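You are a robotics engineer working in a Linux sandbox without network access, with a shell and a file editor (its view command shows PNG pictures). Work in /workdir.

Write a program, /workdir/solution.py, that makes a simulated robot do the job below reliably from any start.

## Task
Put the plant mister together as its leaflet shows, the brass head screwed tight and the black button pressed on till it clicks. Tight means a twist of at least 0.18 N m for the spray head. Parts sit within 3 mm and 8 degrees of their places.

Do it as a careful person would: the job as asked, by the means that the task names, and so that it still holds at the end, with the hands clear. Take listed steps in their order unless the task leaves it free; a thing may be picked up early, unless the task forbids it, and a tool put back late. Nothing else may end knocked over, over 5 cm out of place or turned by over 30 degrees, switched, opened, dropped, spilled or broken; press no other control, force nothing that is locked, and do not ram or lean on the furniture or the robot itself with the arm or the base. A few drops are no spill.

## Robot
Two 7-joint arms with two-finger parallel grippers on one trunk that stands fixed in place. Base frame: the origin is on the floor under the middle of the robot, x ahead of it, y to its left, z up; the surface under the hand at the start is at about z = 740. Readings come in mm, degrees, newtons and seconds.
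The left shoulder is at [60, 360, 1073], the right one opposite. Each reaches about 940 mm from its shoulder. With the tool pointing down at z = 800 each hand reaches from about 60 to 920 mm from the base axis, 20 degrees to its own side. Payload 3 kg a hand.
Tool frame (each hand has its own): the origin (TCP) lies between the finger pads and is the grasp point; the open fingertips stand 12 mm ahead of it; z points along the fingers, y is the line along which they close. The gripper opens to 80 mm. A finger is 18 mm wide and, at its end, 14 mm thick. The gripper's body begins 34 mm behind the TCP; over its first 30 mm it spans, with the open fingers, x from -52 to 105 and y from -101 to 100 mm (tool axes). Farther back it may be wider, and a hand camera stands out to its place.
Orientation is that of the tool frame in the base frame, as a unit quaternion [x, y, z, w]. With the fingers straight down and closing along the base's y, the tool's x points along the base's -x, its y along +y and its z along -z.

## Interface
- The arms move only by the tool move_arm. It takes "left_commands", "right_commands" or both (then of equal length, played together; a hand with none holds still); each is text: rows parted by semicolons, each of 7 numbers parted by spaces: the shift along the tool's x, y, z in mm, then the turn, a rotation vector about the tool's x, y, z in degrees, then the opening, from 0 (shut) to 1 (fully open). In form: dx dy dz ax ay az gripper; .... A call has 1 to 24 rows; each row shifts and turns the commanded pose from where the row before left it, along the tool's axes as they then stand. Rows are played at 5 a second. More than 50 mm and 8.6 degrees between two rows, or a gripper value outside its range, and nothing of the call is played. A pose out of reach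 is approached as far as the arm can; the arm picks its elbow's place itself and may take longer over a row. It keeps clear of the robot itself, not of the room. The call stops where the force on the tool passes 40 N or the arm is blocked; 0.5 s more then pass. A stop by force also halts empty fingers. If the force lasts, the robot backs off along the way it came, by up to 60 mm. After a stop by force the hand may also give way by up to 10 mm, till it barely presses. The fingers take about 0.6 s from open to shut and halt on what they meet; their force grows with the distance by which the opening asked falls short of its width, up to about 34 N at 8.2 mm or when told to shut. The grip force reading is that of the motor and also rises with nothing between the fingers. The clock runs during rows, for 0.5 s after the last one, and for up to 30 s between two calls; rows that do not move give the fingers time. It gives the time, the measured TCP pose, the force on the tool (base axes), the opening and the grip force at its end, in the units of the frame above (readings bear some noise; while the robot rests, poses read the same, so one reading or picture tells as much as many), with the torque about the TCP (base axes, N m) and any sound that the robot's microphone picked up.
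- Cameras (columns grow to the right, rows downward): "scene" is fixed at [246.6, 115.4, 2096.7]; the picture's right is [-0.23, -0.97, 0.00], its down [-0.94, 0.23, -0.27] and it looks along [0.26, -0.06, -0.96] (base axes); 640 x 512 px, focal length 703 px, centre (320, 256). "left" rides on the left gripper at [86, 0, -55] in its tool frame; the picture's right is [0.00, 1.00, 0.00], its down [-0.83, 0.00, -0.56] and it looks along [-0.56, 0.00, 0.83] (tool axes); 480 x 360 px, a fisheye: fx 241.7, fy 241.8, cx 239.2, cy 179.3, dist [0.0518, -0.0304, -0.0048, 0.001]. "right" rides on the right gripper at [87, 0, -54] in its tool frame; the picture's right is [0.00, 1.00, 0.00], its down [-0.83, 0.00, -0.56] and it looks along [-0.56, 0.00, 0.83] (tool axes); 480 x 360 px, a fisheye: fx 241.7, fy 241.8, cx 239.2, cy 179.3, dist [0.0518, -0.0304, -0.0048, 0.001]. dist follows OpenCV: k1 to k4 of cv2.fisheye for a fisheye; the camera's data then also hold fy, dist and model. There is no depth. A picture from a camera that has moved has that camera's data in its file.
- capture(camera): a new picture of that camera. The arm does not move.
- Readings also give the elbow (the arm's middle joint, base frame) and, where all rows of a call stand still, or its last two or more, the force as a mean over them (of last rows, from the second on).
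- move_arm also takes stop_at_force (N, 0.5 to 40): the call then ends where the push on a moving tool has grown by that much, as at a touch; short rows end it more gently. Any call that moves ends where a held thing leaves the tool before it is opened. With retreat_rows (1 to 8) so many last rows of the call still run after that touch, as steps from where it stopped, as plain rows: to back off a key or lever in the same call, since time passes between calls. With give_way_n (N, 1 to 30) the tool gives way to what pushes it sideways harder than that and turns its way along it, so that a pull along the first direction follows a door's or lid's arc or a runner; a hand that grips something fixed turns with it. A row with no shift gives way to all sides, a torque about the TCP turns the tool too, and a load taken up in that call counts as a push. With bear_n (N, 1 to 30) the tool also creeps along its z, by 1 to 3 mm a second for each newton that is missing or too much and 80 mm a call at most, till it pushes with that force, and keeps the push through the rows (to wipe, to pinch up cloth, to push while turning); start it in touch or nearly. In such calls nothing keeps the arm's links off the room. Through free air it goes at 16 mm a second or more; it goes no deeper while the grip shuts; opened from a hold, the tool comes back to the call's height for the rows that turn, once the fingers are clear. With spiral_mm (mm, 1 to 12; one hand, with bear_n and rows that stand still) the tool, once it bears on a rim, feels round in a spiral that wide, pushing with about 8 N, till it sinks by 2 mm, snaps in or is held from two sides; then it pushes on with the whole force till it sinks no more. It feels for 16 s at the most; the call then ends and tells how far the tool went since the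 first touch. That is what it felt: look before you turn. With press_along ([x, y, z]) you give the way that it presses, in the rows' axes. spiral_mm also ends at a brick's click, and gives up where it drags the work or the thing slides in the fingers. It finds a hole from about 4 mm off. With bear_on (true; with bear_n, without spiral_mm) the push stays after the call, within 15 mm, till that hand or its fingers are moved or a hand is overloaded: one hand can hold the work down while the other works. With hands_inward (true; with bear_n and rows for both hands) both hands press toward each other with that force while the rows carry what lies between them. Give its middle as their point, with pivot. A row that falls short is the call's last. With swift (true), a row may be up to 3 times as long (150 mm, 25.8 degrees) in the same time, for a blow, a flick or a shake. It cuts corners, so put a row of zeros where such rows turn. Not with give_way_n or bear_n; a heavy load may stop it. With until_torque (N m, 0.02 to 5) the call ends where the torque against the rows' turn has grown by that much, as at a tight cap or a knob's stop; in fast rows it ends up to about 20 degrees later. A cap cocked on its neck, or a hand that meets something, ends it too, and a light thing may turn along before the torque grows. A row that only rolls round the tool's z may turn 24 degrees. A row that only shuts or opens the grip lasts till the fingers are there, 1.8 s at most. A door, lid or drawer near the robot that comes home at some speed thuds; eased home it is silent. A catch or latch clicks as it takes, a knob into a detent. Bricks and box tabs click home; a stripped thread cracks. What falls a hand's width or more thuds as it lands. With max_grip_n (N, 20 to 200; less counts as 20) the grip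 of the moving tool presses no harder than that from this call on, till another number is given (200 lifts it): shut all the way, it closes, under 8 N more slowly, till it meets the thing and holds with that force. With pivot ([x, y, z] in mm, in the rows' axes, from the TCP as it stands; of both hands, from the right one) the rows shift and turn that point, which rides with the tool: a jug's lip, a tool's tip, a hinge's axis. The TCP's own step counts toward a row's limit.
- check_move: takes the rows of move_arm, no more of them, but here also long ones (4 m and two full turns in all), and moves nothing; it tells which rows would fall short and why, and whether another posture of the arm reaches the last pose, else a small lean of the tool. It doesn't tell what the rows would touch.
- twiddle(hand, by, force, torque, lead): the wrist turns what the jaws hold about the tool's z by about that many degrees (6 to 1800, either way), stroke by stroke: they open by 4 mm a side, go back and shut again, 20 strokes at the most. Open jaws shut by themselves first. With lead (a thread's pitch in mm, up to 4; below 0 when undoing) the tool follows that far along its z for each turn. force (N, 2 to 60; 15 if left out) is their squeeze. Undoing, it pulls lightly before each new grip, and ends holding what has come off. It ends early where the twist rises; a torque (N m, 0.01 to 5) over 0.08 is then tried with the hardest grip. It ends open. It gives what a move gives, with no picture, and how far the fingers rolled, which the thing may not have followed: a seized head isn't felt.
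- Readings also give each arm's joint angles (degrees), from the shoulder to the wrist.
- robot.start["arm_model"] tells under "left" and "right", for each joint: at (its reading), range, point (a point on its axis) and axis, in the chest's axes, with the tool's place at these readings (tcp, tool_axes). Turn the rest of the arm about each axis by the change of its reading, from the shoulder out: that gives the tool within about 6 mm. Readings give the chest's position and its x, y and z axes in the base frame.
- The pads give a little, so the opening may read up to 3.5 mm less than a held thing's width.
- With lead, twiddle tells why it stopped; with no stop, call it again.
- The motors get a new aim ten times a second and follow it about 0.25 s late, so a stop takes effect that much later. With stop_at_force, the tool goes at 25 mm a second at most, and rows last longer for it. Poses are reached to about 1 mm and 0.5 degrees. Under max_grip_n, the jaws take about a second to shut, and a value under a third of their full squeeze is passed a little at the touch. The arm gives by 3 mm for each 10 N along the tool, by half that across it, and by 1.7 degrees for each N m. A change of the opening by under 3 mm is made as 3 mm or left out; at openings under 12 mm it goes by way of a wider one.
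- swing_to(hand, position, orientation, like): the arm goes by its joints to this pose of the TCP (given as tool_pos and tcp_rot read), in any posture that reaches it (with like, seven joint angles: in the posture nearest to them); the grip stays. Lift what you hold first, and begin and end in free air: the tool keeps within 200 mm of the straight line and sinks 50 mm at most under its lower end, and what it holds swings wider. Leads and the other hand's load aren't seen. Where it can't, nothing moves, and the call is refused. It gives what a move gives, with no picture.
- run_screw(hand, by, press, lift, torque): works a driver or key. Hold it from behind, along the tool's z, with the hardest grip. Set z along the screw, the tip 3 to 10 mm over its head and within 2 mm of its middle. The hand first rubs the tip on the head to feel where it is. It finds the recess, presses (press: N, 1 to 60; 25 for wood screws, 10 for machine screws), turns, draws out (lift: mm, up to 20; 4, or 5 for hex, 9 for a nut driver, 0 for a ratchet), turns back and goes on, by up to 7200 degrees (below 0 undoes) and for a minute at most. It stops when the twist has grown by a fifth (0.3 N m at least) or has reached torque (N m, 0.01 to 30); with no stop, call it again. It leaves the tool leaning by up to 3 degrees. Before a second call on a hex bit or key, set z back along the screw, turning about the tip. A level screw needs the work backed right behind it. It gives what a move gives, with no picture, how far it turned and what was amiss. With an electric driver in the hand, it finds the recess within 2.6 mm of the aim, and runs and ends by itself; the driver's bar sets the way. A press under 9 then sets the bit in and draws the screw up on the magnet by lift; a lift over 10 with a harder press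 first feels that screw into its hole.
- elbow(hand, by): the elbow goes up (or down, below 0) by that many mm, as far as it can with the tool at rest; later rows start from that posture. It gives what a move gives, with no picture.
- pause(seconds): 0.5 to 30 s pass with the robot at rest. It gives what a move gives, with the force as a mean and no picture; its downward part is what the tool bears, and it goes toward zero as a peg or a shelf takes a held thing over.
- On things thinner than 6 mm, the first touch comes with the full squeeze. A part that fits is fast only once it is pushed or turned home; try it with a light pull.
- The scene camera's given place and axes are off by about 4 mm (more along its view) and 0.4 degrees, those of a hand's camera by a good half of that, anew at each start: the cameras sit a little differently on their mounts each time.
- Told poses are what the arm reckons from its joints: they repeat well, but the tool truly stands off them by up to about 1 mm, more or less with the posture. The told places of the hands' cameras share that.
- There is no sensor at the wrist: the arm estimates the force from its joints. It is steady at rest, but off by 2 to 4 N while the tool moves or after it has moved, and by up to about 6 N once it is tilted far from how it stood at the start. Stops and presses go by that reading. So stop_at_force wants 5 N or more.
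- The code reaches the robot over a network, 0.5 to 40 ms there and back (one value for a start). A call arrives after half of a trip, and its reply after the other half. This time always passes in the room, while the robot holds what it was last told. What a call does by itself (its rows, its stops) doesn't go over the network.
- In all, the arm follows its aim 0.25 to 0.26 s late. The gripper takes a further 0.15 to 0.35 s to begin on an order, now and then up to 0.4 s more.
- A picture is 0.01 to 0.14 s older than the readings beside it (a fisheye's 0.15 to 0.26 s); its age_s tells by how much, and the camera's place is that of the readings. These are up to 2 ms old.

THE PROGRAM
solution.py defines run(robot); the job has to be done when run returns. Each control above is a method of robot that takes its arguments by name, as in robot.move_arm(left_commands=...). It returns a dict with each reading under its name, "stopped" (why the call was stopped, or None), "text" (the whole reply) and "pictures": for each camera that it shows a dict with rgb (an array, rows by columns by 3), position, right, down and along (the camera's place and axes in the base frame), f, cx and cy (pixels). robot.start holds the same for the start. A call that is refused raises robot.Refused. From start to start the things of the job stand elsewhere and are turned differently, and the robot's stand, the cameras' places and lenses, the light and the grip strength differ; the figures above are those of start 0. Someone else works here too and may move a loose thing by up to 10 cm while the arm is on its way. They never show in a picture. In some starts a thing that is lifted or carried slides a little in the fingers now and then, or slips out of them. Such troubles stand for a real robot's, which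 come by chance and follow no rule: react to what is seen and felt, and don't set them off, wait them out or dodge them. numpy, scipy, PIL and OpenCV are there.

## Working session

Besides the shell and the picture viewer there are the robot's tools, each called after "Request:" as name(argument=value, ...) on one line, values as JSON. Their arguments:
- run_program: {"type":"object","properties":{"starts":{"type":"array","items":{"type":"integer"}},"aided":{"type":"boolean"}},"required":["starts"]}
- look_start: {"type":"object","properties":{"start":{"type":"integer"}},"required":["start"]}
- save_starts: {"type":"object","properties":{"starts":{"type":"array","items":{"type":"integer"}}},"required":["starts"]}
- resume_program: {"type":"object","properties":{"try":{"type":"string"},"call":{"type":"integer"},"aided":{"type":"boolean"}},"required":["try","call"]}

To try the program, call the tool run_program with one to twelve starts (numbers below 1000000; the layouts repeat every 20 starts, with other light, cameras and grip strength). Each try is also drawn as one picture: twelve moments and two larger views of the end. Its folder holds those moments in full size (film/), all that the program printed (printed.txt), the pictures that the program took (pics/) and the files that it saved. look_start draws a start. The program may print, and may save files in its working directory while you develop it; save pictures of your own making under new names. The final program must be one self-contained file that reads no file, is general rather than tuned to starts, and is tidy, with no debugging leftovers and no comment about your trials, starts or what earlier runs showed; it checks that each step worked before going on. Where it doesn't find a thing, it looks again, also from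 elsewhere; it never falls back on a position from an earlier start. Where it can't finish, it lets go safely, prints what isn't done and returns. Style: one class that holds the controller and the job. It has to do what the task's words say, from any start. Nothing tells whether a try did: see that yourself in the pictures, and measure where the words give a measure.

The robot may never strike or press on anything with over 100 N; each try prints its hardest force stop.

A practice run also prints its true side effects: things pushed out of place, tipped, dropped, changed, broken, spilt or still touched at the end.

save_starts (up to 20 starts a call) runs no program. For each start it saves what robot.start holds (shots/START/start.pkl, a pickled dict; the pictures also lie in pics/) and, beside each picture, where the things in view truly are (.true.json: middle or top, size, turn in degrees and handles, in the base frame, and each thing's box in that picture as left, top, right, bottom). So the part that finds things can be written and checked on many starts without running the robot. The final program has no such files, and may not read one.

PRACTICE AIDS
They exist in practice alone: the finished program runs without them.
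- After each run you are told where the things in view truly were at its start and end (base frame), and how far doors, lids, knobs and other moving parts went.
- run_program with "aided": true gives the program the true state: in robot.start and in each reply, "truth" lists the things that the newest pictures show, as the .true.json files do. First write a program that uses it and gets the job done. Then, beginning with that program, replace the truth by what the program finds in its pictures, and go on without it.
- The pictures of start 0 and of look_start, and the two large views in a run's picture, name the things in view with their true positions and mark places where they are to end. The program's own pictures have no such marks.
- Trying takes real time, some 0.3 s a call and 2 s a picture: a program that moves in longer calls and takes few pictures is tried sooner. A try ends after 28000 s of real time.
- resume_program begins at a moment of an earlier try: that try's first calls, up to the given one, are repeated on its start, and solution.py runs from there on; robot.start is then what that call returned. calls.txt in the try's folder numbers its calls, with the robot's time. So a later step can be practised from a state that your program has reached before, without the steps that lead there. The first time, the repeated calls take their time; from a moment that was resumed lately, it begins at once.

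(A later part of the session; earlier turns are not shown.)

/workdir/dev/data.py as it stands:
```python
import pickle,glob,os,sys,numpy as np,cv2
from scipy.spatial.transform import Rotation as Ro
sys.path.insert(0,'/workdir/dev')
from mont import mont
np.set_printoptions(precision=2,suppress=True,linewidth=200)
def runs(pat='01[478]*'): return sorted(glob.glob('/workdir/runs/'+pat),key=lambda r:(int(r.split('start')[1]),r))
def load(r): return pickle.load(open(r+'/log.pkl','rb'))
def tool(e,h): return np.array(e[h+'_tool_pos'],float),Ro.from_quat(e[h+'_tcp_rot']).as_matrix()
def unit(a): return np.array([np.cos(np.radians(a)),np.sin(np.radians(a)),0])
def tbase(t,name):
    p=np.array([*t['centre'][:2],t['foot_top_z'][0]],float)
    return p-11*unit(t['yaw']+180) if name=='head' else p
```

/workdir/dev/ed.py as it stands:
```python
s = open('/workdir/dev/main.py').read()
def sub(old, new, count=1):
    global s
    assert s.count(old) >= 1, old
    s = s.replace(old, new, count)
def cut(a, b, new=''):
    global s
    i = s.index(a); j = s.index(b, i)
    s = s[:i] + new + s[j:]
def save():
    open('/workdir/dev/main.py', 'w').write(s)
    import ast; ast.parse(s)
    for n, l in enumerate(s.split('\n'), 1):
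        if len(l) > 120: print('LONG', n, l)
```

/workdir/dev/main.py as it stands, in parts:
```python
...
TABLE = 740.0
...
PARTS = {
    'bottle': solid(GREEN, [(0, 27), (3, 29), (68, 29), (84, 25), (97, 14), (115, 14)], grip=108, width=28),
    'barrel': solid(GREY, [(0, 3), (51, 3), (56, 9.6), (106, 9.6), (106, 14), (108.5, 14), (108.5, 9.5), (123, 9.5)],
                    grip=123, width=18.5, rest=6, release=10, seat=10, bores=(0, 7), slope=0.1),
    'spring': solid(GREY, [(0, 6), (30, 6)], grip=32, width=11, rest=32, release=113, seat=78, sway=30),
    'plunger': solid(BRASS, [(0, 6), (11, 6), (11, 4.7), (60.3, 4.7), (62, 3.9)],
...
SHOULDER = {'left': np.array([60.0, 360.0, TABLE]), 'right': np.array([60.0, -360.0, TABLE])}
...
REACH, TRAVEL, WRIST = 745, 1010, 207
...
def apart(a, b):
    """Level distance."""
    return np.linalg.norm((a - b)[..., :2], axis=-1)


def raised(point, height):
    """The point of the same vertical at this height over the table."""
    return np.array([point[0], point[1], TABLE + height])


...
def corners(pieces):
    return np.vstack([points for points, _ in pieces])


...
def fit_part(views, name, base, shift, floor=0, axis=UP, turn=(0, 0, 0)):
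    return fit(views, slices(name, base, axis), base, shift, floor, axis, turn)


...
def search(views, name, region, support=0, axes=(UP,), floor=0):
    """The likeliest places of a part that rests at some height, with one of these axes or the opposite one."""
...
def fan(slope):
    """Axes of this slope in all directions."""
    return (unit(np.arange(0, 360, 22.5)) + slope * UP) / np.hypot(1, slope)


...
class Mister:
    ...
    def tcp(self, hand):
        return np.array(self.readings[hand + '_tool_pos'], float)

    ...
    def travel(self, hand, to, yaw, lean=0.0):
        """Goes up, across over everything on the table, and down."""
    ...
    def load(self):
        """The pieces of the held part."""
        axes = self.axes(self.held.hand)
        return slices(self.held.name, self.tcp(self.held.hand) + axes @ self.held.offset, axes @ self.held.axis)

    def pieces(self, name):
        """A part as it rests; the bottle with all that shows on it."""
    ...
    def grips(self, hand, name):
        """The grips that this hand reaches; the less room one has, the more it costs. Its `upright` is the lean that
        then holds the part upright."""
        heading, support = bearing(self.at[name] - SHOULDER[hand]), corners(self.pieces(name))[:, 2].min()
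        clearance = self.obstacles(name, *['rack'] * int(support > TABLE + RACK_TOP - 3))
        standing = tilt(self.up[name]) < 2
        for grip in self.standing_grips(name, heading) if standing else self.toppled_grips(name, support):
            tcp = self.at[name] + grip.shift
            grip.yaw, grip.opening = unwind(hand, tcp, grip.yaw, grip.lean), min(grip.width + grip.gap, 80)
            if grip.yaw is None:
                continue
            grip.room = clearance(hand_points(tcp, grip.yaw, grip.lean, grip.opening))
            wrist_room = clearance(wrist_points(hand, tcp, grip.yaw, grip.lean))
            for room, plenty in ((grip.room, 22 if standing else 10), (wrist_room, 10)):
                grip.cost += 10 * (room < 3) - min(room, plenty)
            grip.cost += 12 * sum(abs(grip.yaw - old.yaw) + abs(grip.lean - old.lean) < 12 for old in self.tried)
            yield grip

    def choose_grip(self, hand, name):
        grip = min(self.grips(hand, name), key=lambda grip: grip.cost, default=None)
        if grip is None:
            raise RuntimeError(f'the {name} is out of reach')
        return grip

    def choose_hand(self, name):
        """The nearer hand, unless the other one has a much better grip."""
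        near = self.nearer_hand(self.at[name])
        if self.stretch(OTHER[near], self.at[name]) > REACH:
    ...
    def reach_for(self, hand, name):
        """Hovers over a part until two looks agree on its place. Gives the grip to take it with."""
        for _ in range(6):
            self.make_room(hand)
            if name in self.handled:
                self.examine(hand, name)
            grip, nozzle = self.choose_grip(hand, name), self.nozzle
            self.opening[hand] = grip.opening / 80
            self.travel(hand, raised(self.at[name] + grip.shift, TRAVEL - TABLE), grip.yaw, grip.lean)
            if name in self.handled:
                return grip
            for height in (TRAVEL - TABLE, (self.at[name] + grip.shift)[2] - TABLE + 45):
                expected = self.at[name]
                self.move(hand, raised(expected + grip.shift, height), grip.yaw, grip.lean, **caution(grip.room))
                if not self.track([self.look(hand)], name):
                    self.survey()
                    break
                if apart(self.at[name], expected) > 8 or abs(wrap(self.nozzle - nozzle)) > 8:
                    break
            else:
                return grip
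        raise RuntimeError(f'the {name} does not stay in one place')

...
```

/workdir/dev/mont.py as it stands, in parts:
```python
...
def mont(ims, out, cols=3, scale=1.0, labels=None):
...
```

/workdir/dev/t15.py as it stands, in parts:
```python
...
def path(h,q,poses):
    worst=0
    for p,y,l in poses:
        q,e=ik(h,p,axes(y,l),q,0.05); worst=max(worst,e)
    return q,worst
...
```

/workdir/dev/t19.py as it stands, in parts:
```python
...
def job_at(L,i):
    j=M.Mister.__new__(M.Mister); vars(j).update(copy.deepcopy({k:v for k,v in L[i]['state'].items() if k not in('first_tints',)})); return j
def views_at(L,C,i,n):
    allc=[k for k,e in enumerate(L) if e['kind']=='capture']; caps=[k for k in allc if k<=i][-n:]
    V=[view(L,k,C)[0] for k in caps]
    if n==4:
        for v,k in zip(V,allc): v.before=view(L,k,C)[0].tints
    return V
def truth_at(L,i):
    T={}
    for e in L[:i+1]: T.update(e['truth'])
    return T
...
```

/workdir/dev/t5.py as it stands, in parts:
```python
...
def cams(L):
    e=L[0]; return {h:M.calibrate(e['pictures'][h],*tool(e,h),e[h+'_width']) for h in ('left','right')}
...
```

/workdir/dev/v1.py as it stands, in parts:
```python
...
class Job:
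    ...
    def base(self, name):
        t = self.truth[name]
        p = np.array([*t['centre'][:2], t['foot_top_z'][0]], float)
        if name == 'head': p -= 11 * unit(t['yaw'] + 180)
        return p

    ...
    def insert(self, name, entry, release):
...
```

```bash
cd /workdir/dev; cat t5.py | head -40; python3 - <<'E'
from t19 import *
L=load('/workdir/runs/060_start11'); C=cams(L)
V=views_at(L,C,64,3); j=job_at(L,64)
name='barrel'; p=M.PARTS[name]
mid=M.corners(j.pieces(name)).mean(0); print(mid, j.at[name], j.up[name])
region=M.apart(M.GRID,mid)<max(0.7*p.length,40)
print(region.sum(), (region&~j.clutter).sum())
P=M.search(V,name,region,0,M.fan(p.slope))
for q in P: print(round(q.score,2),q.base.round(),q.axis.round(2))
q=M.fit_part(V,name,j.at[name],(10,10,0),0,j.up[name],(0,0,20)); print('direct',q)
mont([v.rgb for v in V],'/tmp/a.png',cols=3)
E
```

```text
import sys; sys.path.insert(0,'/workdir/dev')
from data import *
import main as M
from types import SimpleNamespace
def cams(L):
    e=L[0]; return {h:M.calibrate(e['pictures'][h],*tool(e,h),e[h+'_width']) for h in ('left','right')}
def view(L,i,C):
    e=L[i]; h=list(e['pictures'])[0]; t,R=tool(e,h)
    held=M.slices(e['held']['name'],t+R@e['held']['offset']) if e.get('held') and e['held']['hand']==h else []
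    return M.make_view(e['pictures'][h],C[h],t,R,e[h+'_width'],held),h,t,R
if __name__=='__main__':
  for r in sys.argv[1:]:
    L=load('/workdir/runs/'+r); C=cams(L); print(r,{h:c.mount for h,c in C.items()})
    for i,e in enumerate(L):
        if e['kind']=='capture' and 'over_head' in e['tag']:
            v,h,t,R=view(L,i,C); tb=tbase(e['truth']['bottle'],'bottle'); th=tbase(e['truth']['head'],'head'); tp=tbase(e['truth']['plunger'],'plunger')
            st=e['stack']; out=[]
            for names,floor in ((list(st),0),(['bottle'],0),(['plunger','head'],0),(['plunger'],146),(['head'],0)):
                model=lambda b:[p for n in names for p in M.slices(n,b+st[n]*M.UP,False)]
                b,s=M.fit([v],model,e['at']['bottle'],(6,6,0),floor); out.append(f"{(R.T@(b-tb))[:2]}{s:.2f}")
            print(i,*out,'hd',(R.T@(th-tb))[:2],'pl',(R.T@(tp-tb))[:2])
[391.69 269.89 750.48] [456.61 278.81 743.93] [-0.99 -0.14  0.1 ]
1450 1450
0.19 [472. 272. 744.] [-0.99 -0.02  0.1 ]
0.15 [345. 269. 744.] [0.99 0.11 0.1 ]
0.17 [481. 275. 744.] [-0.99 -0.08  0.1 ]
0.15 [376. 273. 744.] [ 0.99 -0.08  0.1 ]
0.11 [284. 251. 744.] [0.98 0.19 0.1 ]
0.12 [434. 269. 744.] [-0.99 -0.05  0.1 ]
0.07 [457. 186. 744.] [-0.63  0.77  0.1 ]
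0.03 [382. 275. 744.] [ 0.68 -0.73  0.1 ]
0.06 [323. 321. 744.] [ 0.98 -0.14  0.1 ]
0.03 [452. 307. 744.] [-0.99  0.04  0.1 ]
direct namespace(base=array([457.74, 271.74, 743.93]), axis=array([-0.99, -0.07,  0.1 ]), score=np.float64(0.3118121266815864))
```

View /tmp/a.png

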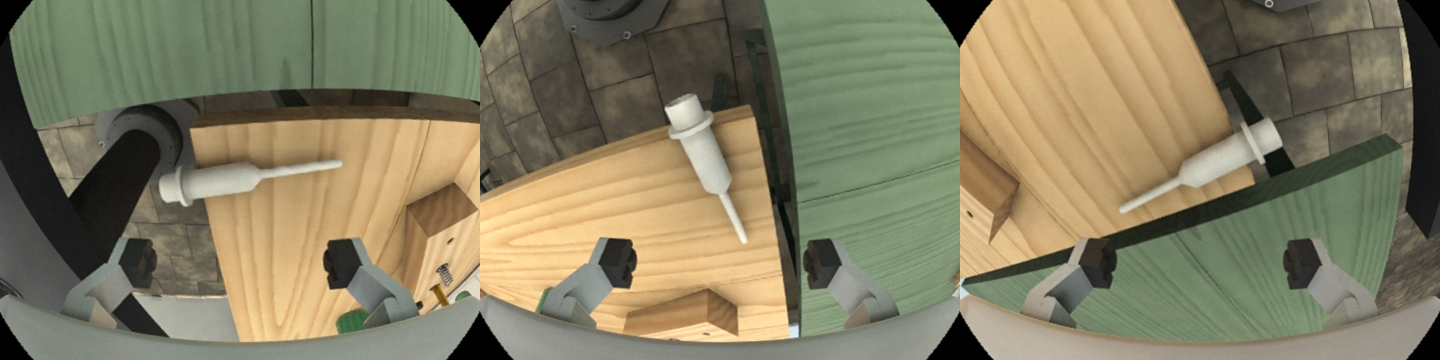

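```bash
cd /workdir/dev; cp main.py main_060.py; python3 - <<'E'
from ed import *
sub("""            grip, nozzle = self.choose_grip(hand, name), self.nozzle
            self.opening[hand] = grip.opening / 80
            self.travel(hand, raised(self.at[name] + grip.shift, TRAVEL - TABLE), grip.yaw, grip.lean)
""","""            grip, nozzle = self.choose_grip(hand, name), self.nozzle
            self.tried.append(grip)
            self.opening[hand] = grip.opening / 80
            if apart(self.at[name], SHOULDER[hand]) > REACH:  # so far out, there is no reach to spare for turning
                self.travel(hand, raised(self.tcp(hand), TRAVEL - TABLE), grip.yaw)
            self.travel(hand, raised(self.at[name] + grip.shift, TRAVEL - TABLE), grip.yaw, grip.lean)
""")
sub("""            else:
                return grip
        raise RuntimeError(f'the {name} does not stay in one place')
""","""            else:
                return grip
            self.tried.pop()
        raise RuntimeError(f'the {name} does not stay in one place')
""")
sub("""        tcp = self.at[name] + grip.shift
        self.tried.append(grip)
""","""        tcp = self.at[name] + grip.shift
""")
save()
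E
cd ..; python3 - <<'E'
import sys; sys.path.insert(0,'dev')
from t19 import *
L=load('/workdir/runs/060_start8')
j=job_at(L,131); print(j.at['spring'],j.up['spring'], truth_at(L,131)['spring'])
for h in ('left','right'):
    G=sorted(j.grips(h,'spring'),key=lambda g:g.cost)
    print(h,[(round(g.yaw),g.lean,g.upright,round(g.cost,1),round(g.room)) for g in G[:12]])
E
./mkdrop.sh "DROPS=['barrel','spring','plunger']; HEIGHT=(70,130); SIDE=(40,90); LEAN=(-15,10); SEED=13; PEEK=False"; cat mkdrop.sh
```

```text
[814.46  55.32 745.97] [ 1.   -0.06  0.  ] {'name': 'pump spring', 'centre': [827.0, 55.0, 746.0], 'size': [12.0, 12.0, 32.0], 'yaw': 83.0, 'tilt': 90, 'foot_top_z': [739.0, 753.0]}
left [(-183, 25, None, np.float64(40.4), 1), (-183, 25, None, np.float64(57.6), -11), (-183, 45, None, np.float64(66.5), -35), (-3, -25, None, np.float64(73.4), -25), (-183, 45, None, np.float64(76.4), -26), (-183, 25, None, np.float64(86.1), -38), (-3, -25, None, np.float64(91.0), -44), (-3, -25, None, np.float64(113.9), -72), (-183, 45, None, np.float64(122.4), -20)]
right [(177, 45, None, np.float64(36.1), -26), (177, 45, None, np.float64(41.2), -35), (177, 45, None, np.float64(73.5), -20)]
#!/bin/sh
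cat /workdir/dev/main.py /workdir/dev/tail.py /workdir/dev/drop.py > /workdir/solution.py
echo "LATE = (); SEED, HEIGHT, SIDE, LEAN, PEEK = 0, (50, 110), (5, 25), (0, 0), False; $1" >> /workdir/solution.py
```

```bash
cd /workdir/dev; python3 - <<'E'
from ed import *
sub("""            if apart(self.at[name], SHOULDER[hand]) > REACH:  # so far out, there is no reach to spare for turning
                self.travel(hand, raised(self.tcp(hand), TRAVEL - TABLE), grip.yaw)
""","")
save()
E
diff main_060.py main.py; awk 'length>120' main.py; python3 -m pyflakes main.py 2>&1 | head; cp main.py main_061.py; cp main.py ../solution.py
```

```text
931a932
>             self.tried.append(grip)
945a947
>             self.tried.pop()
952d953
<         self.tried.append(grip)
python3.13: No module named pyflakes
```

Request:
run_program(starts=[114,115,116,117,118,119,120,121,122,123,124,125])

```text
start 114: the program ran to its end; ended at 407 s after 307 calls; force stops 0; side effects: none; picture: runs/061_start114/film.png
truly, at the start (base frame, mm): mister bottle middle [537.0, -45.0, 797.0], turned 9.0 degrees; pump barrel middle [724.0, 162.0, 807.0], turned -78.0 degrees; pump spring middle [732.0, 114.0, 788.0], turned -78.0 degrees; pump plunger middle [742.0, 65.0, 793.0], turned -78.0 degrees; spray head middle [595.0, -218.0, 756.0], turned 157.0 degrees; thumb button middle [630.0, -56.0, 748.0], turned 60.0 degrees; corner post middle [587.0, -410.0, 819.0], turned 0.0 degrees; clear pane middle [737.0, -419.0, 803.0], turned 0.0 degrees; corner post middle [587.0, -460.0, 819.0], turned -90.0 degrees; clear pane middle [737.0, -463.0, 803.0], turned 0.0 degrees; corner post middle [587.0, -510.0, 819.0], turned -90.0 degrees; clear pane middle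 [737.0, -507.0, 803.0], turned 0.0 degrees; post holder middle [587.0, -485.0, 753.0], turned -90.0 degrees; pane holder middle [737.0, -485.0, 753.0], turned -90.0 degrees; corner post middle [587.0, -560.0, 819.0], turned -180.0 degrees; clear pane middle [737.0, -551.0, 803.0], turned 0.0 degrees
truly, at the end (base frame, mm): mister bottle middle [545.0, -33.0, 797.0], turned -25.0 degrees; pump plunger middle [546.0, -33.0, 881.0], turned -142.0 degrees; spray head middle [555.0, -39.0, 861.0], turned 151.0 degrees; thumb button middle [545.0, -32.0, 911.0], turned 49.0 degrees; corner post middle [587.0, -460.0, 819.0], turned -90.0 degrees; corner post middle [587.0, -510.0, 819.0], turned -90.0 degrees; corner post middle [587.0, -410.0, 819.0], turned 0.0 degrees; corner post middle [587.0, -560.0, 819.0], turned -180.0 degrees; post holder middle [587.0, -485.0, 753.0], turned -90.0 degrees; clear pane middle [737.0, -463.0, 803.0], turned 0.0 degrees; clear pane middle [737.0, -507.0, 803.0], turned 0.0 degrees; clear pane middle [737.0, -419.0, 803.0], turned 0.0 degrees; clear pane middle [737.0, -551.0, 803.0], turned 0.0 degrees
The mister is put together.

start 115: the program ran to its end; ended at 1160 s after 698 calls; force stops 0; side effects: none; picture: runs/061_start115/film.png
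truly, at the start (base frame, mm): mister bottle middle [689.0, -19.0, 797.0], turned -167.0 degrees; pump barrel middle [524.0, 114.0, 807.0], turned -61.0 degrees; pump spring middle [546.0, 70.0, 788.0], turned -61.0 degrees; pump plunger middle [570.0, 26.0, 793.0], turned -61.0 degrees; spray head middle [638.0, -122.0, 756.0], turned 43.0 degrees; thumb button middle [689.0, -265.0, 748.0], turned 136.0 degrees; pump parts holder middle [546.0, 70.0, 761.0], turned -61.0 degrees; corner post middle [487.0, -510.0, 819.0], turned 0.0 degrees; clear pane middle [637.0, -519.0, 803.0], turned 0.0 degrees; mister leaflet middle [887.0, -166.0, 873.0], turned -97.0 degrees; corner post middle [487.0, -560.0, 819.0], turned -90.0 degrees
truly, at the end (base frame, mm): mister bottle middle [708.0, -7.0, 797.0], turned -28.0 degrees; pump plunger middle [708.0, -7.0, 881.0], turned 83.0 degrees; spray head middle [718.0, -10.0, 861.0], turned 165.0 degrees; thumb button middle [708.0, -7.0, 911.0], turned 146.0 degrees; corner post middle [487.0, -510.0, 819.0], turned 0.0 degrees; corner post middle [487.0, -560.0, 819.0], turned -90.0 degrees; corner post middle [487.0, -610.0, 819.0], turned -90.0 degrees; corner post middle [487.0, -660.0, 819.0], turned 180.0 degrees; post holder middle [487.0, -585.0, 753.0], turned -90.0 degrees; clear pane middle [637.0, -519.0, 803.0], turned 0.0 degrees; clear pane middle [637.0, -563.0, 803.0], turned 0.0 degrees; clear pane middle [637.0, -607.0, 803.0], turned 0.0 degrees; clear pane middle [637.0, -651.0, 803.0], turned 0.0 degrees; pane holder middle [637.0, -585.0, 753.0], turned -90.0 degrees
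Trying again: the plunger does not go on.
Trying again: the right hand was stopped: stopped in row 6 (right hand): the force on the tool changed by as much as was asked; the commanded pose now lies on the row's line, as far along as the tool got.
Trying again: the right hand was stopped: stopped in row 6 (right hand): the force on the tool changed by as much as was asked; the commanded pose now lies on the row's line, as far along as the tool got.
Trying again: the right hand was stopped: stopped in row 6 (right hand): the force on the tool changed by as much as was asked; the commanded pose now lies on the row's line, as far along as the tool got.
Trying again: the right hand was stopped: stopped in row 7 (right hand): the force on the tool changed by as much as was asked; the commanded pose now lies on the row's line, as far along as the tool got.
Trying again: the right hand was stopped: stopped in row 8 (right hand): the force on the tool changed by as much as was asked; the commanded pose now lies on the row's line, as far along as the tool got.
Trying again: the plunger does not seem to sit on the bottle.
Trying again: the plunger is not where it seemed to be.
The mister is put together.

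start 116: the program ran to its end; ended at 431 s after 315 calls; force stops 0; side effects: none; picture: runs/061_start116/film.png
truly, at the start (base frame, mm): mister bottle middle [641.0, -79.0, 797.0], turned 94.0 degrees; pump barrel middle [608.0, 119.0, 807.0], turned -71.0 degrees; pump spring middle [622.0, 72.0, 788.0], turned -71.0 degrees; pump plunger middle [638.0, 25.0, 793.0], turned -71.0 degrees; spray head middle [562.0, -169.0, 756.0], turned -2.0 degrees; thumb button middle [668.0, -194.0, 748.0], turned -159.0 degrees; corner post middle [537.0, -460.0, 819.0], turned 0.0 degrees; clear pane middle [687.0, -469.0, 803.0], turned 0.0 degrees; corner post middle [537.0, -510.0, 819.0], turned -90.0 degrees; clear pane middle [687.0, -513.0, 803.0], turned 0.0 degrees; pump parts holder middle [622.0, 72.0, 761.0], turned -71.0 degrees; corner post middle [537.0, -560.0, 819.0], turned -90.0 degrees; clear pane middle [687.0, -557.0, 803.0], turned 0.0 degrees; post holder middle [537.0, -535.0, 753.0], turned -90.0 degrees; pane holder middle [687.0, -535.0, 753.0], turned -90.0 degrees; corner post middle [537.0, -610.0, 819.0], turned -180.0 degrees
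truly, at the end (base frame, mm): mister bottle middle [524.0, -28.0, 797.0], turned -117.0 degrees; pump plunger middle [524.0, -28.0, 881.0], turned 48.0 degrees; spray head middle [533.0, -33.0, 861.0], turned 149.0 degrees; thumb button middle [524.0, -28.0, 911.0], turned -148.0 degrees; corner post middle [537.0, -460.0, 819.0], turned 0.0 degrees; corner post middle [537.0, -510.0, 819.0], turned -90.0 degrees; corner post middle [537.0, -560.0, 819.0], turned -90.0 degrees; corner post middle [537.0, -610.0, 819.0], turned -180.0 degrees; post holder middle [537.0, -535.0, 753.0], turned -90.0 degrees; clear pane middle [687.0, -469.0, 803.0], turned 0.0 degrees; clear pane middle [687.0, -513.0, 803.0], turned 0.0 degrees; clear pane middle [687.0, -557.0, 803.0], turned 0.0 degrees; clear pane middle [687.0, -601.0, 803.0], turned 0.0 degrees; pane holder middle [687.0, -535.0, 753.0], turned -90.0 degrees
The mister is put together.

start 117: the program ran to its end; ended at 411 s after 291 calls; force stops 0; side effects: none; picture: runs/061_start117/film.png
truly, at the start (base frame, mm): mister bottle middle [630.0, 21.0, 797.0], turned 145.0 degrees; pump barrel middle [666.0, 222.0, 807.0], turned -90.0 degrees; pump spring middle [665.0, 173.0, 788.0], turned -90.0 degrees; pump plunger middle [665.0, 123.0, 793.0], turned -90.0 degrees; spray head middle [591.0, -155.0, 756.0], turned 54.0 degrees; thumb button middle [555.0, -4.0, 748.0], turned 27.0 degrees; pump parts holder middle [665.0, 173.0, 761.0], turned -90.0 degrees; corner post middle [487.0, -410.0, 819.0], turned 0.0 degrees; corner post middle [487.0, -460.0, 819.0], turned -90.0 degrees; clear pane middle [637.0, -419.0, 803.0], turned 0.0 degrees; corner post middle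 [487.0, -510.0, 819.0], turned -90.0 degrees; clear pane middle [637.0, -463.0, 803.0], turned 0.0 degrees; post holder middle [487.0, -485.0, 753.0], turned -90.0 degrees; clear pane middle [637.0, -507.0, 803.0], turned 0.0 degrees; corner post middle [487.0, -560.0, 819.0], turned -180.0 degrees
truly, at the end (base frame, mm): mister bottle middle [638.0, 16.0, 797.0], turned -94.0 degrees; pump plunger middle [639.0, 16.0, 881.0], turned -9.0 degrees; spray head middle [649.0, 13.0, 861.0], turned 163.0 degrees; thumb button middle [639.0, 16.0, 911.0], turned 32.0 degrees; corner post middle [487.0, -460.0, 819.0], turned -90.0 degrees; corner post middle [487.0, -510.0, 819.0], turned -90.0 degrees; corner post middle [487.0, -410.0, 819.0], turned 0.0 degrees; corner post middle [487.0, -560.0, 819.0], turned -180.0 degrees; post holder middle [487.0, -485.0, 753.0], turned -90.0 degrees; clear pane middle [637.0, -463.0, 803.0], turned 0.0 degrees; clear pane middle [637.0, -507.0, 803.0], turned 0.0 degrees; clear pane middle [637.0, -419.0, 803.0], turned 0.0 degrees; clear pane middle [637.0, -551.0, 803.0], turned 0.0 degrees; pane holder middle [637.0, -485.0, 753.0], turned -90.0 degrees
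The mister is put together.

start 118: the program ran to its end; ended at 471 s after 339 calls; force stops 0; side effects: none; picture: runs/061_start118/film.png
truly, at the start (base frame, mm): mister bottle middle [699.0, 241.0, 797.0], turned -89.0 degrees; pump barrel middle [602.0, 214.0, 807.0], turned -87.0 degrees; pump spring middle [603.0, 165.0, 788.0], turned -87.0 degrees; pump plunger middle [606.0, 115.0, 793.0], turned -87.0 degrees; spray head middle [641.0, 47.0, 756.0], turned 1.0 degrees; thumb button middle [702.0, -296.0, 748.0], turned 118.0 degrees; pump parts holder middle [603.0, 165.0, 761.0], turned -87.0 degrees; mister leaflet middle [937.0, -39.0, 873.0], turned -81.0 degrees
truly, at the end (base frame, mm): mister bottle middle [507.0, 12.0, 797.0], turned 53.0 degrees; pump plunger middle [507.0, 12.0, 881.0], turned 45.0 degrees; spray head middle [517.0, 8.0, 861.0], turned 160.0 degrees; thumb button middle [507.0, 11.0, 911.0], turned -162.0 degrees; corner post middle [537.0, -460.0, 819.0], turned -90.0 degrees; corner post middle [537.0, -510.0, 819.0], turned -90.0 degrees; corner post middle [537.0, -410.0, 819.0], turned 0.0 degrees; corner post middle [537.0, -560.0, 819.0], turned 180.0 degrees; post holder middle [537.0, -485.0, 753.0], turned -90.0 degrees; clear pane middle [687.0, -463.0, 803.0], turned 0.0 degrees; clear pane middle [687.0, -507.0, 803.0], turned 0.0 degrees; clear pane middle [687.0, -419.0, 803.0], turned 0.0 degrees; clear pane middle [687.0, -551.0, 803.0], turned 0.0 degrees; pane holder middle [687.0, -485.0, 753.0], turned -90.0 degrees
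The mister is put together.

start 119: the program ran to its end; ended at 440 s after 313 calls; force stops 0; side effects: none; picture: runs/061_start119/film.png
truly, at the start (base frame, mm): mister bottle middle [701.0, -335.0, 797.0], turned 27.0 degrees; pump barrel middle [665.0, 38.0, 807.0], turned -72.0 degrees; pump spring middle [678.0, -9.0, 788.0], turned -72.0 degrees; pump plunger middle [694.0, -57.0, 793.0], turned -72.0 degrees; spray head middle [773.0, 71.0, 756.0], turned 100.0 degrees; thumb button middle [683.0, -183.0, 748.0], turned 83.0 degrees; corner post middle [587.0, -460.0, 819.0], turned 0.0 degrees; corner post middle [587.0, -510.0, 819.0], turned -90.0 degrees; corner post middle [587.0, -560.0, 819.0], turned -90.0 degrees; pump parts holder middle [678.0, -9.0, 761.0], turned -72.0 degrees; clear pane middle [737.0, -469.0, 803.0], turned 0.0 degrees; post holder middle [587.0, -535.0, 753.0], turned -90.0 degrees; corner post middle [587.0, -610.0, 819.0], turned -180.0 degrees; clear pane middle [737.0, -513.0, 803.0], turned 0.0 degrees; clear pane middle [737.0, -557.0, 803.0], turned 0.0 degrees; pane holder middle [737.0, -535.0, 753.0], turned -90.0 degrees
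truly, at the end (base frame, mm): mister bottle middle [544.0, -174.0, 797.0], turned 104.0 degrees; pump plunger middle [543.0, -174.0, 881.0], turned -12.0 degrees; spray head middle [553.0, -180.0, 861.0], turned 150.0 degrees; thumb button middle [543.0, -174.0, 911.0], turned 57.0 degrees; corner post middle [587.0, -460.0, 819.0], turned 0.0 degrees; corner post middle [587.0, -510.0, 819.0], turned -90.0 degrees; corner post middle [587.0, -560.0, 819.0], turned -90.0 degrees; corner post middle [587.0, -610.0, 819.0], turned -180.0 degrees; post holder middle [587.0, -535.0, 753.0], turned -90.0 degrees; clear pane middle [737.0, -469.0, 803.0], turned 0.0 degrees; clear pane middle [737.0, -513.0, 803.0], turned 0.0 degrees; clear pane middle [737.0, -557.0, 803.0], turned 0.0 degrees
The mister is put together.

start 120: the program ran to its end; ended at 394 s after 286 calls; force stops 0; side effects: none; picture: runs/061_start120/film.png
truly, at the start (base frame, mm): mister bottle middle [594.0, -36.0, 797.0], turned 178.0 degrees; pump barrel middle [649.0, 225.0, 807.0], turned -63.0 degrees; pump spring middle [669.0, 181.0, 788.0], turned -63.0 degrees; pump plunger middle [692.0, 136.0, 793.0], turned -63.0 degrees; spray head middle [522.0, -144.0, 756.0], turned 89.0 degrees; thumb button middle [753.0, 21.0, 748.0], turned -58.0 degrees; clear pane middle [637.0, -319.0, 803.0], turned 0.0 degrees; clear pane middle [637.0, -363.0, 803.0], turned 0.0 degrees; corner post middle [487.0, -310.0, 819.0], turned 0.0 degrees; clear pane middle [637.0, -407.0, 803.0], turned 0.0 degrees; corner post middle [487.0, -360.0, 819.0], turned -90.0 degrees; corner post middle [487.0, -410.0, 819.0], turned -90.0 degrees; clear pane middle [637.0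, -451.0, 803.0], turned 0.0 degrees; pane holder middle [637.0, -385.0, 753.0], turned -90.0 degrees; corner post middle [487.0, -460.0, 819.0], turned -180.0 degrees; post holder middle [487.0, -385.0, 753.0], turned -90.0 degrees
truly, at the end (base frame, mm): mister bottle middle [601.0, -36.0, 797.0], turned -58.0 degrees; pump plunger middle [601.0, -36.0, 881.0], turned 52.0 degrees; spray head middle [611.0, -39.0, 861.0], turned 162.0 degrees; thumb button middle [601.0, -36.0, 911.0], turned -63.0 degrees; corner post middle [487.0, -460.0, 819.0], turned -180.0 degrees; corner post middle [487.0, -410.0, 819.0], turned -90.0 degrees; corner post middle [487.0, -360.0, 819.0], turned -90.0 degrees; corner post middle [487.0, -310.0, 819.0], turned 0.0 degrees; post holder middle [487.0, -385.0, 753.0], turned -90.0 degrees; clear pane middle [637.0, -451.0, 803.0], turned 0.0 degrees; clear pane middle [637.0, -407.0, 803.0], turned 0.0 degrees; clear pane middle [637.0, -363.0, 803.0], turned 0.0 degrees; clear pane middle [637.0, -319.0, 803.0], turned 0.0 degrees; pane holder middle [637.0, -385.0, 753.0], turned -90.0 degrees
The mister is put together.

start 121: the program ran to its end; ended at 412 s after 306 calls; force stops 0; side effects: none; picture: runs/061_start121/film.png
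truly, at the start (base frame, mm): mister bottle middle [600.0, 149.0, 797.0], turned -120.0 degrees; pump barrel middle [724.0, 272.0, 807.0], turned -70.0 degrees; pump spring middle [739.0, 225.0, 788.0], turned -70.0 degrees; pump plunger middle [756.0, 178.0, 793.0], turned -70.0 degrees; spray head middle [722.0, -47.0, 756.0], turned -161.0 degrees; thumb button middle [789.0, -202.0, 748.0], turned -87.0 degrees; corner post middle [587.0, -360.0, 819.0], turned 0.0 degrees; clear pane middle [737.0, -369.0, 803.0], turned 0.0 degrees; corner post middle [587.0, -410.0, 819.0], turned -90.0 degrees; pump parts holder middle [739.0, 225.0, 761.0], turned -70.0 degrees; clear pane middle [737.0, -413.0, 803.0], turned 0.0 degrees; mister leaflet middle [954.0, 57.0, 873.0], turned -88.0 degrees; corner post middle [587.0, -460.0, 819.0], turned -90.0 degrees; clear pane middle [737.0, -457.0, 803.0], turned 0.0 degrees
truly, at the end (base frame, mm): mister bottle middle [602.0, 154.0, 797.0], turned -130.0 degrees; pump plunger middle [602.0, 154.0, 881.0], turned 123.0 degrees; spray head middle [613.0, 154.0, 861.0], turned -179.0 degrees; thumb button middle [602.0, 154.0, 911.0], turned -70.0 degrees; corner post middle [587.0, -460.0, 819.0], turned -90.0 degrees; corner post middle [587.0, -510.0, 819.0], turned 180.0 degrees; corner post middle [587.0, -410.0, 819.0], turned -90.0 degrees; corner post middle [587.0, -360.0, 819.0], turned 0.0 degrees; post holder middle [587.0, -435.0, 753.0], turned -90.0 degrees; clear pane middle [737.0, -501.0, 803.0], turned 0.0 degrees; clear pane middle [737.0, -457.0, 803.0], turned 0.0 degrees; clear pane middle [737.0, -413.0, 803.0], turned 0.0 degrees; clear pane middle [737.0, -369.0, 803.0], turned 0.0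 degrees
The mister is put together.

start 122: the program ran to its end; ended at 428 s after 320 calls; force stops 0; side effects: none; picture: runs/061_start122/film.png
truly, at the start (base frame, mm): mister bottle middle [626.0, -205.0, 797.0], turned -109.0 degrees; pump barrel middle [649.0, -22.0, 807.0], turned -86.0 degrees; pump spring middle [651.0, -71.0, 788.0], turned -86.0 degrees; pump plunger middle [654.0, -121.0, 793.0], turned -86.0 degrees; spray head middle [550.0, -299.0, 756.0], turned 178.0 degrees; thumb button middle [561.0, -68.0, 748.0], turned 161.0 degrees; corner post middle [487.0, -510.0, 819.0], turned 0.0 degrees; corner post middle [487.0, -560.0, 819.0], turned -90.0 degrees; corner post middle [487.0, -610.0, 819.0], turned -90.0 degrees; clear pane middle [637.0, -519.0, 803.0], turned 0.0 degrees; post holder middle [487.0, -585.0, 753.0], turned -90.0 degrees; clear pane middle [637.0, -563.0, 803.0], turned 0.0 degrees; corner post middle [487.0, -660.0, 819.0], turned -180.0 degrees; pump parts holder middle [651.0, -71.0, 761.0], turned -86.0 degrees; clear pane middle [637.0, -607.0, 803.0], turned 0.0 degrees; pane holder middle [637.0, -585.0, 753.0], turned -90.0 degrees
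truly, at the end (base frame, mm): mister bottle middle [508.0, -175.0, 797.0], turned -155.0 degrees; pump plunger middle [508.0, -175.0, 881.0], turned 18.0 degrees; spray head middle [517.0, -181.0, 861.0], turned 146.0 degrees; thumb button middle [508.0, -175.0, 911.0], turned 125.0 degrees; corner post middle [487.0, -510.0, 819.0], turned 0.0 degrees; corner post middle [487.0, -560.0, 819.0], turned -90.0 degrees; corner post middle [487.0, -610.0, 819.0], turned -90.0 degrees; corner post middle [487.0, -660.0, 819.0], turned -180.0 degrees; post holder middle [487.0, -585.0, 753.0], turned -90.0 degrees; clear pane middle [637.0, -519.0, 803.0], turned 0.0 degrees; clear pane middle [637.0, -563.0, 803.0], turned 0.0 degrees; clear pane middle [637.0, -607.0, 803.0], turned 0.0 degrees; clear pane middle [637.0, -651.0, 803.0], turned 0.0 degrees; pane holder middle [637.0, -585.0, 753.0], turned -90.0 degrees
The mister is put together.

start 123: the program ran to its end; ended at 422 s after 306 calls; force stops 0; side effects: none; picture: runs/061_start123/film.png
truly, at the start (base frame, mm): mister bottle middle [487.0, 132.0, 797.0], turned 14.0 degrees; pump barrel middle [667.0, 137.0, 807.0], turned -105.0 degrees; pump spring middle [653.0, 89.0, 788.0], turned -105.0 degrees; pump plunger middle [640.0, 41.0, 793.0], turned -105.0 degrees; spray head middle [691.0, -55.0, 756.0], turned -86.0 degrees; thumb button middle [650.0, -134.0, 748.0], turned 70.0 degrees; corner post middle [537.0, -360.0, 819.0], turned 0.0 degrees; clear pane middle [687.0, -369.0, 803.0], turned 0.0 degrees; corner post middle [537.0, -410.0, 819.0], turned -90.0 degrees; clear pane middle [687.0, -413.0, 803.0], turned 0.0 degrees; pump parts holder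 middle [653.0, 89.0, 761.0], turned -105.0 degrees; clear pane middle [687.0, -457.0, 803.0], turned 0.0 degrees; corner post middle [537.0, -460.0, 819.0], turned -90.0 degrees; pane holder middle [687.0, -435.0, 753.0], turned -90.0 degrees; post holder middle [537.0, -435.0, 753.0], turned -90.0 degrees; clear pane middle [687.0, -501.0, 803.0], turned 0.0 degrees
truly, at the end (base frame, mm): mister bottle middle [499.0, 153.0, 797.0], turned -44.0 degrees; pump plunger middle [500.0, 154.0, 881.0], turned -178.0 degrees; spray head middle [510.0, 151.0, 861.0], turned 166.0 degrees; thumb button middle [500.0, 154.0, 911.0], turned 83.0 degrees; corner post middle [537.0, -460.0, 819.0], turned -90.0 degrees; corner post middle [537.0, -510.0, 819.0], turned 180.0 degrees; corner post middle [537.0, -410.0, 819.0], turned -90.0 degrees; corner post middle [537.0, -360.0, 819.0], turned 0.0 degrees; post holder middle [537.0, -435.0, 753.0], turned -90.0 degrees; clear pane middle [687.0, -501.0, 803.0], turned 0.0 degrees; clear pane middle [687.0, -457.0, 803.0], turned 0.0 degrees; clear pane middle [687.0, -413.0, 803.0], turned 0.0 degrees; clear pane middle [687.0, -369.0, 803.0], turned 0.0 degrees; pane holder middle [687.0, -435.0, 753.0], turned -90.0 degrees
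The mister is put together.

start 124: the program ran to its end; ended at 447 s after 320 calls; force stops 0; side effects: none; picture: runs/061_start124/film.png
truly, at the start (base frame, mm): mister bottle middle [685.0, 141.0, 797.0], turned -60.0 degrees; pump barrel middle [646.0, 41.0, 807.0], turned -108.0 degrees; pump spring middle [629.0, -6.0, 788.0], turned -108.0 degrees; pump plunger middle [614.0, -53.0, 793.0], turned -108.0 degrees; spray head middle [668.0, -158.0, 756.0], turned 61.0 degrees; thumb button middle [447.0, -66.0, 748.0], turned 96.0 degrees; corner post middle [487.0, -460.0, 819.0], turned 0.0 degrees; corner post middle [487.0, -510.0, 819.0], turned -90.0 degrees; pump parts holder middle [629.0, -6.0, 761.0], turned -108.0 degrees; clear pane middle [637.0, -469.0, 803.0], turned 0.0 degrees
truly, at the end (base frame, mm): mister bottle middle [562.0, 163.0, 797.0], turned 106.0 degrees; pump plunger middle [562.0, 163.0, 881.0], turned 71.0 degrees; spray head middle [573.0, 164.0, 861.0], turned -173.0 degrees; thumb button middle [561.0, 163.0, 911.0], turned 110.0 degrees; corner post middle [487.0, -460.0, 819.0], turned 0.0 degrees; corner post middle [487.0, -510.0, 819.0], turned -90.0 degrees; corner post middle [487.0, -560.0, 819.0], turned -90.0 degrees; corner post middle [487.0, -610.0, 819.0], turned 180.0 degrees; post holder middle [487.0, -535.0, 753.0], turned -90.0 degrees; clear pane middle [637.0, -469.0, 803.0], turned 0.0 degrees; clear pane middle [637.0, -513.0, 803.0], turned 0.0 degrees; clear pane middle [637.0, -557.0, 803.0], turned 0.0 degrees; clear pane middle [637.0, -601.0, 803.0], turned 0.0 degrees; pane holder middle [637.0, -535.0, 753.0], turned -90.0 degrees
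The mister is put together.

start 125: the program ran to its end; ended at 435 s after 312 calls; force stops 0; side effects: none; picture: runs/061_start125/film.png
truly, at the start (base frame, mm): mister bottle middle [473.0, 182.0, 797.0], turned -9.0 degrees; pump barrel middle [639.0, 121.0, 807.0], turned -86.0 degrees; pump spring middle [642.0, 71.0, 788.0], turned -86.0 degrees; pump plunger middle [645.0, 22.0, 793.0], turned -86.0 degrees; spray head middle [484.0, 13.0, 756.0], turned 171.0 degrees; thumb button middle [558.0, -37.0, 748.0], turned 146.0 degrees; clear pane middle [637.0, -369.0, 803.0], turned 0.0 degrees; corner post middle [487.0, -360.0, 819.0], turned 0.0 degrees; clear pane middle [637.0, -413.0, 803.0], turned 0.0 degrees; pump parts holder middle [642.0, 71.0, 761.0], turned -86.0 degrees; corner post middle [487.0, -410.0, 819.0], turned -90.0 degrees; clear pane middle [637.0, -457.0, 803.0], turned 0.0 degrees; mister leaflet middle [892.0, 45.0, 873.0], turned -79.0 degrees; pane holder middle [637.0, -435.0, 753.0], turned -90.0 degrees; corner post middle [487.0, -460.0, 819.0], turned -90.0 degrees; clear pane middle [637.0, -501.0, 803.0], turned 0.0 degrees
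truly, at the end (base frame, mm): mister bottle middle [516.0, 195.0, 797.0], turned 21.0 degrees; pump plunger middle [516.0, 194.0, 881.0], turned -14.0 degrees; spray head middle [527.0, 195.0, 861.0], turned -179.0 degrees; thumb button middle [516.0, 194.0, 911.0], turned 142.0 degrees; corner post middle [487.0, -460.0, 819.0], turned -90.0 degrees; corner post middle [487.0, -510.0, 819.0], turned 180.0 degrees; corner post middle [487.0, -410.0, 819.0], turned -90.0 degrees; corner post middle [487.0, -360.0, 819.0], turned 0.0 degrees; post holder middle [487.0, -435.0, 753.0], turned -90.0 degrees; clear pane middle [637.0, -501.0, 803.0], turned 0.0 degrees; clear pane middle [637.0, -457.0, 803.0], turned 0.0 degrees; clear pane middle [637.0, -413.0, 803.0], turned 0.0 degrees; clear pane middle [637.0, -369.0, 803.0], turned 0.0 degrees; pane holder middle [637.0, -435.0, 753.0], turned -90.0 degrees
The mister is put together.
```

```bash
cd /workdir/runs/061_start115; ls pics | wc -l; grep -n "stop\|thud\|click\|snap" calls.txt | cut -c1-200 | head -40; sed -n 1,3p calls.txt | cut -c1-300
```

```text
200
1 2.2 s move_arm
2 3.7 s move_arm
3 4.8 s pause
```

View /workdir/runs/061_start115/film.png

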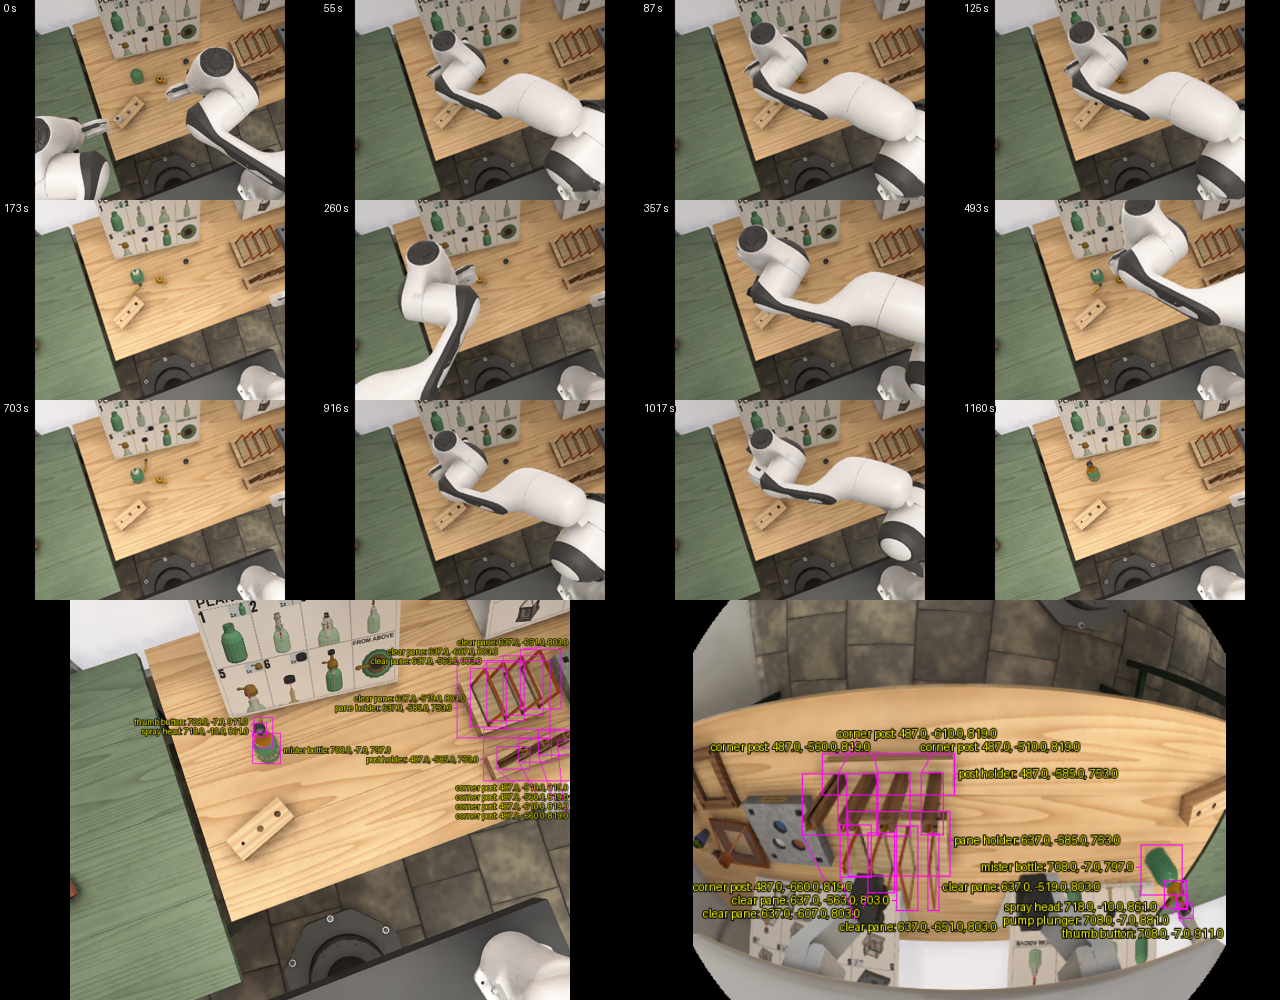

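```bash
cd /workdir/runs/061_start115; ls pics | grep png | tr '\n' ' ' | cut -c1-900; echo; grep -n capture calls.txt | head -40 | tr '\n' ';'; echo; sed -n 88,150p calls.txt | tr '\n' ';'; cat pics/$(ls pics | grep json | sed -n 18p)
```

```text
000_left.png 000_right.png 000_scene.png 004_left.png 008_left.png 013_right.png 016_right.png 021_right.png 024_right.png 033_right.png 042_right.png 048_right.png 052_right.png 061_right.png 073_right.png 078_right.png 081_right.png 091_right.png 147_left.png 150_left.png 155_right.png 158_right.png 163_right.png 168_right.png 174_right.png 188_left.png 192_left.png 196_right.png 199_right.png 204_right.png 209_right.png 214_right.png 226_left.png 229_left.png 233_right.png 236_right.png 241_right.png 246_right.png 251_right.png 265_left.png 268_left.png 274_right.png 278_right.png 283_right.png 289_right.png 294_right.png 308_left.png 311_left.png 318_right.png 321_right.png 326_right.png 332_right.png 337_right.png 353_left.png 356_left.png 361_right.png 364_right.png 369_right.png 374_right.png 379_right.png 391_right.png 427_right.png 434_left.png 437_left.png 442_right.png 445_rig

4:4 4.8 s capture;7:7 7.4 s capture;11:11 14.3 s capture;14:14 16.9 s capture;18:18 37.9 s capture;21:21 40.3 s capture;28:28 49.6 s capture;36:36 59.9 s capture;41:41 68.5 s capture;44:44 77.4 s capture;51:51 88.2 s capture;61:61 99.5 s capture;65:65 107.8 s capture;68:68 110.2 s capture;76:76 119.0 s capture;125:125 177.3 s capture;128:128 180.6 s capture;132:132 188.9 s capture;135:135 191.4 s capture;139:139 211.7 s capture;144:144 218.0 s capture;149:149 224.4 s capture;161:161 258.2 s capture;164:164 261.4 s capture;168:168 269.0 s capture;171:171 272.2 s capture;175:175 290.4 s capture;180:180 296.6 s capture;185:185 302.9 s capture;195:195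 328.3 s capture;198:198 330.9 s capture;202:202 337.8 s capture;205:205 340.2 s capture;209:209 359.6 s capture;214:214 365.9 s capture;219:219 372.4 s capture;231:231 405.6 s capture;234:234 408.3 s capture;240:240 418.9 s capture;243:243 421.3 s capture;
88 132.4 s move_arm;89 133.1 s move_arm;90 135.2 s move_arm;91 135.9 s move_arm;92 136.8 s move_arm;93 137.5 s move_arm;94 139.6 s move_arm;95 140.3 s move_arm;96 141.1 s move_arm;97 143.2 s move_arm;98 143.9 s move_arm;99 144.6 s move_arm;100 145.4 s move_arm;101 147.4 s move_arm;102 148.2 s move_arm;103 148.9 s move_arm;104 149.6 s move_arm;105 150.8 s move_arm;106 151.5 s move_arm;107 152.3 s move_arm;108 153.0 s move_arm;109 155.1 s move_arm;110 155.8 s move_arm;111 156.8 s move_arm;112 158.5 s move_arm;113 159.7 s move_arm;114 160.4 s move_arm;115 164.4 s move_arm;116 165.5 s move_arm;117 166.4 s move_arm;118 167.4 s move_arm;119 168.5 s move_arm;120 171.9 s move_arm;121 172.6 s move_arm;122 173.3 s move_arm;123 176.2 s move_arm;124 177.3 s pause;125 177.3 s capture;126 179.5 s move_arm;127 180.5 s pause;128 180.6 s capture;129 184.5 s move_arm;130 187.8 s move_arm;131 188.8 s pause;132 188.9 s capture;133 190.4 s move_arm;134 191.4 s pause;135 191.4 s capture;136 209.3 s move_arm;137 210.6 s move_arm;138 211.6 s pause;139 211.7 s capture;140 213.0 s move_arm;141 215.8 s move_arm;142 216.9 s move_arm;143 217.9 s pause;144 218.0 s capture;145 219.1 s move_arm;146 221.9 s move_arm;147 223.4 s move_arm;148 224.4 s pause;149 224.4 s capture;150 228.6 s move_arm;{"position": [605.2, -40.4, 1014.3], "right": [-0.2493, 0.9685, 0.0031], "down": [0.8036, 0.2051, 0.5588], "along": [0.5405, 0.1418, -0.8293], "f": 241.7, "cx": 239.2, "cy": 179.3, "fy": 241.8, "dist": [0.0518, -0.0304, -0.0048, 0.001], "model": "fisheye", "age_s":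 0.184}
```

```bash
cd /workdir/runs/061_start115; python3 - <<'E'
import cv2,numpy as np
n=['033_right','052_right','061_right','081_right','091_right','163_right']
ims=[cv2.imread(f'pics/{k}.png') for k in n]
ims=[cv2.resize(i[110:330,130:350],(440,440),interpolation=cv2.INTER_CUBIC) for i in ims]
cv2.imwrite('/tmp/a.png',np.vstack([np.hstack(ims[:3]),np.hstack(ims[3:])]))
E
```

```text
(no output)
```

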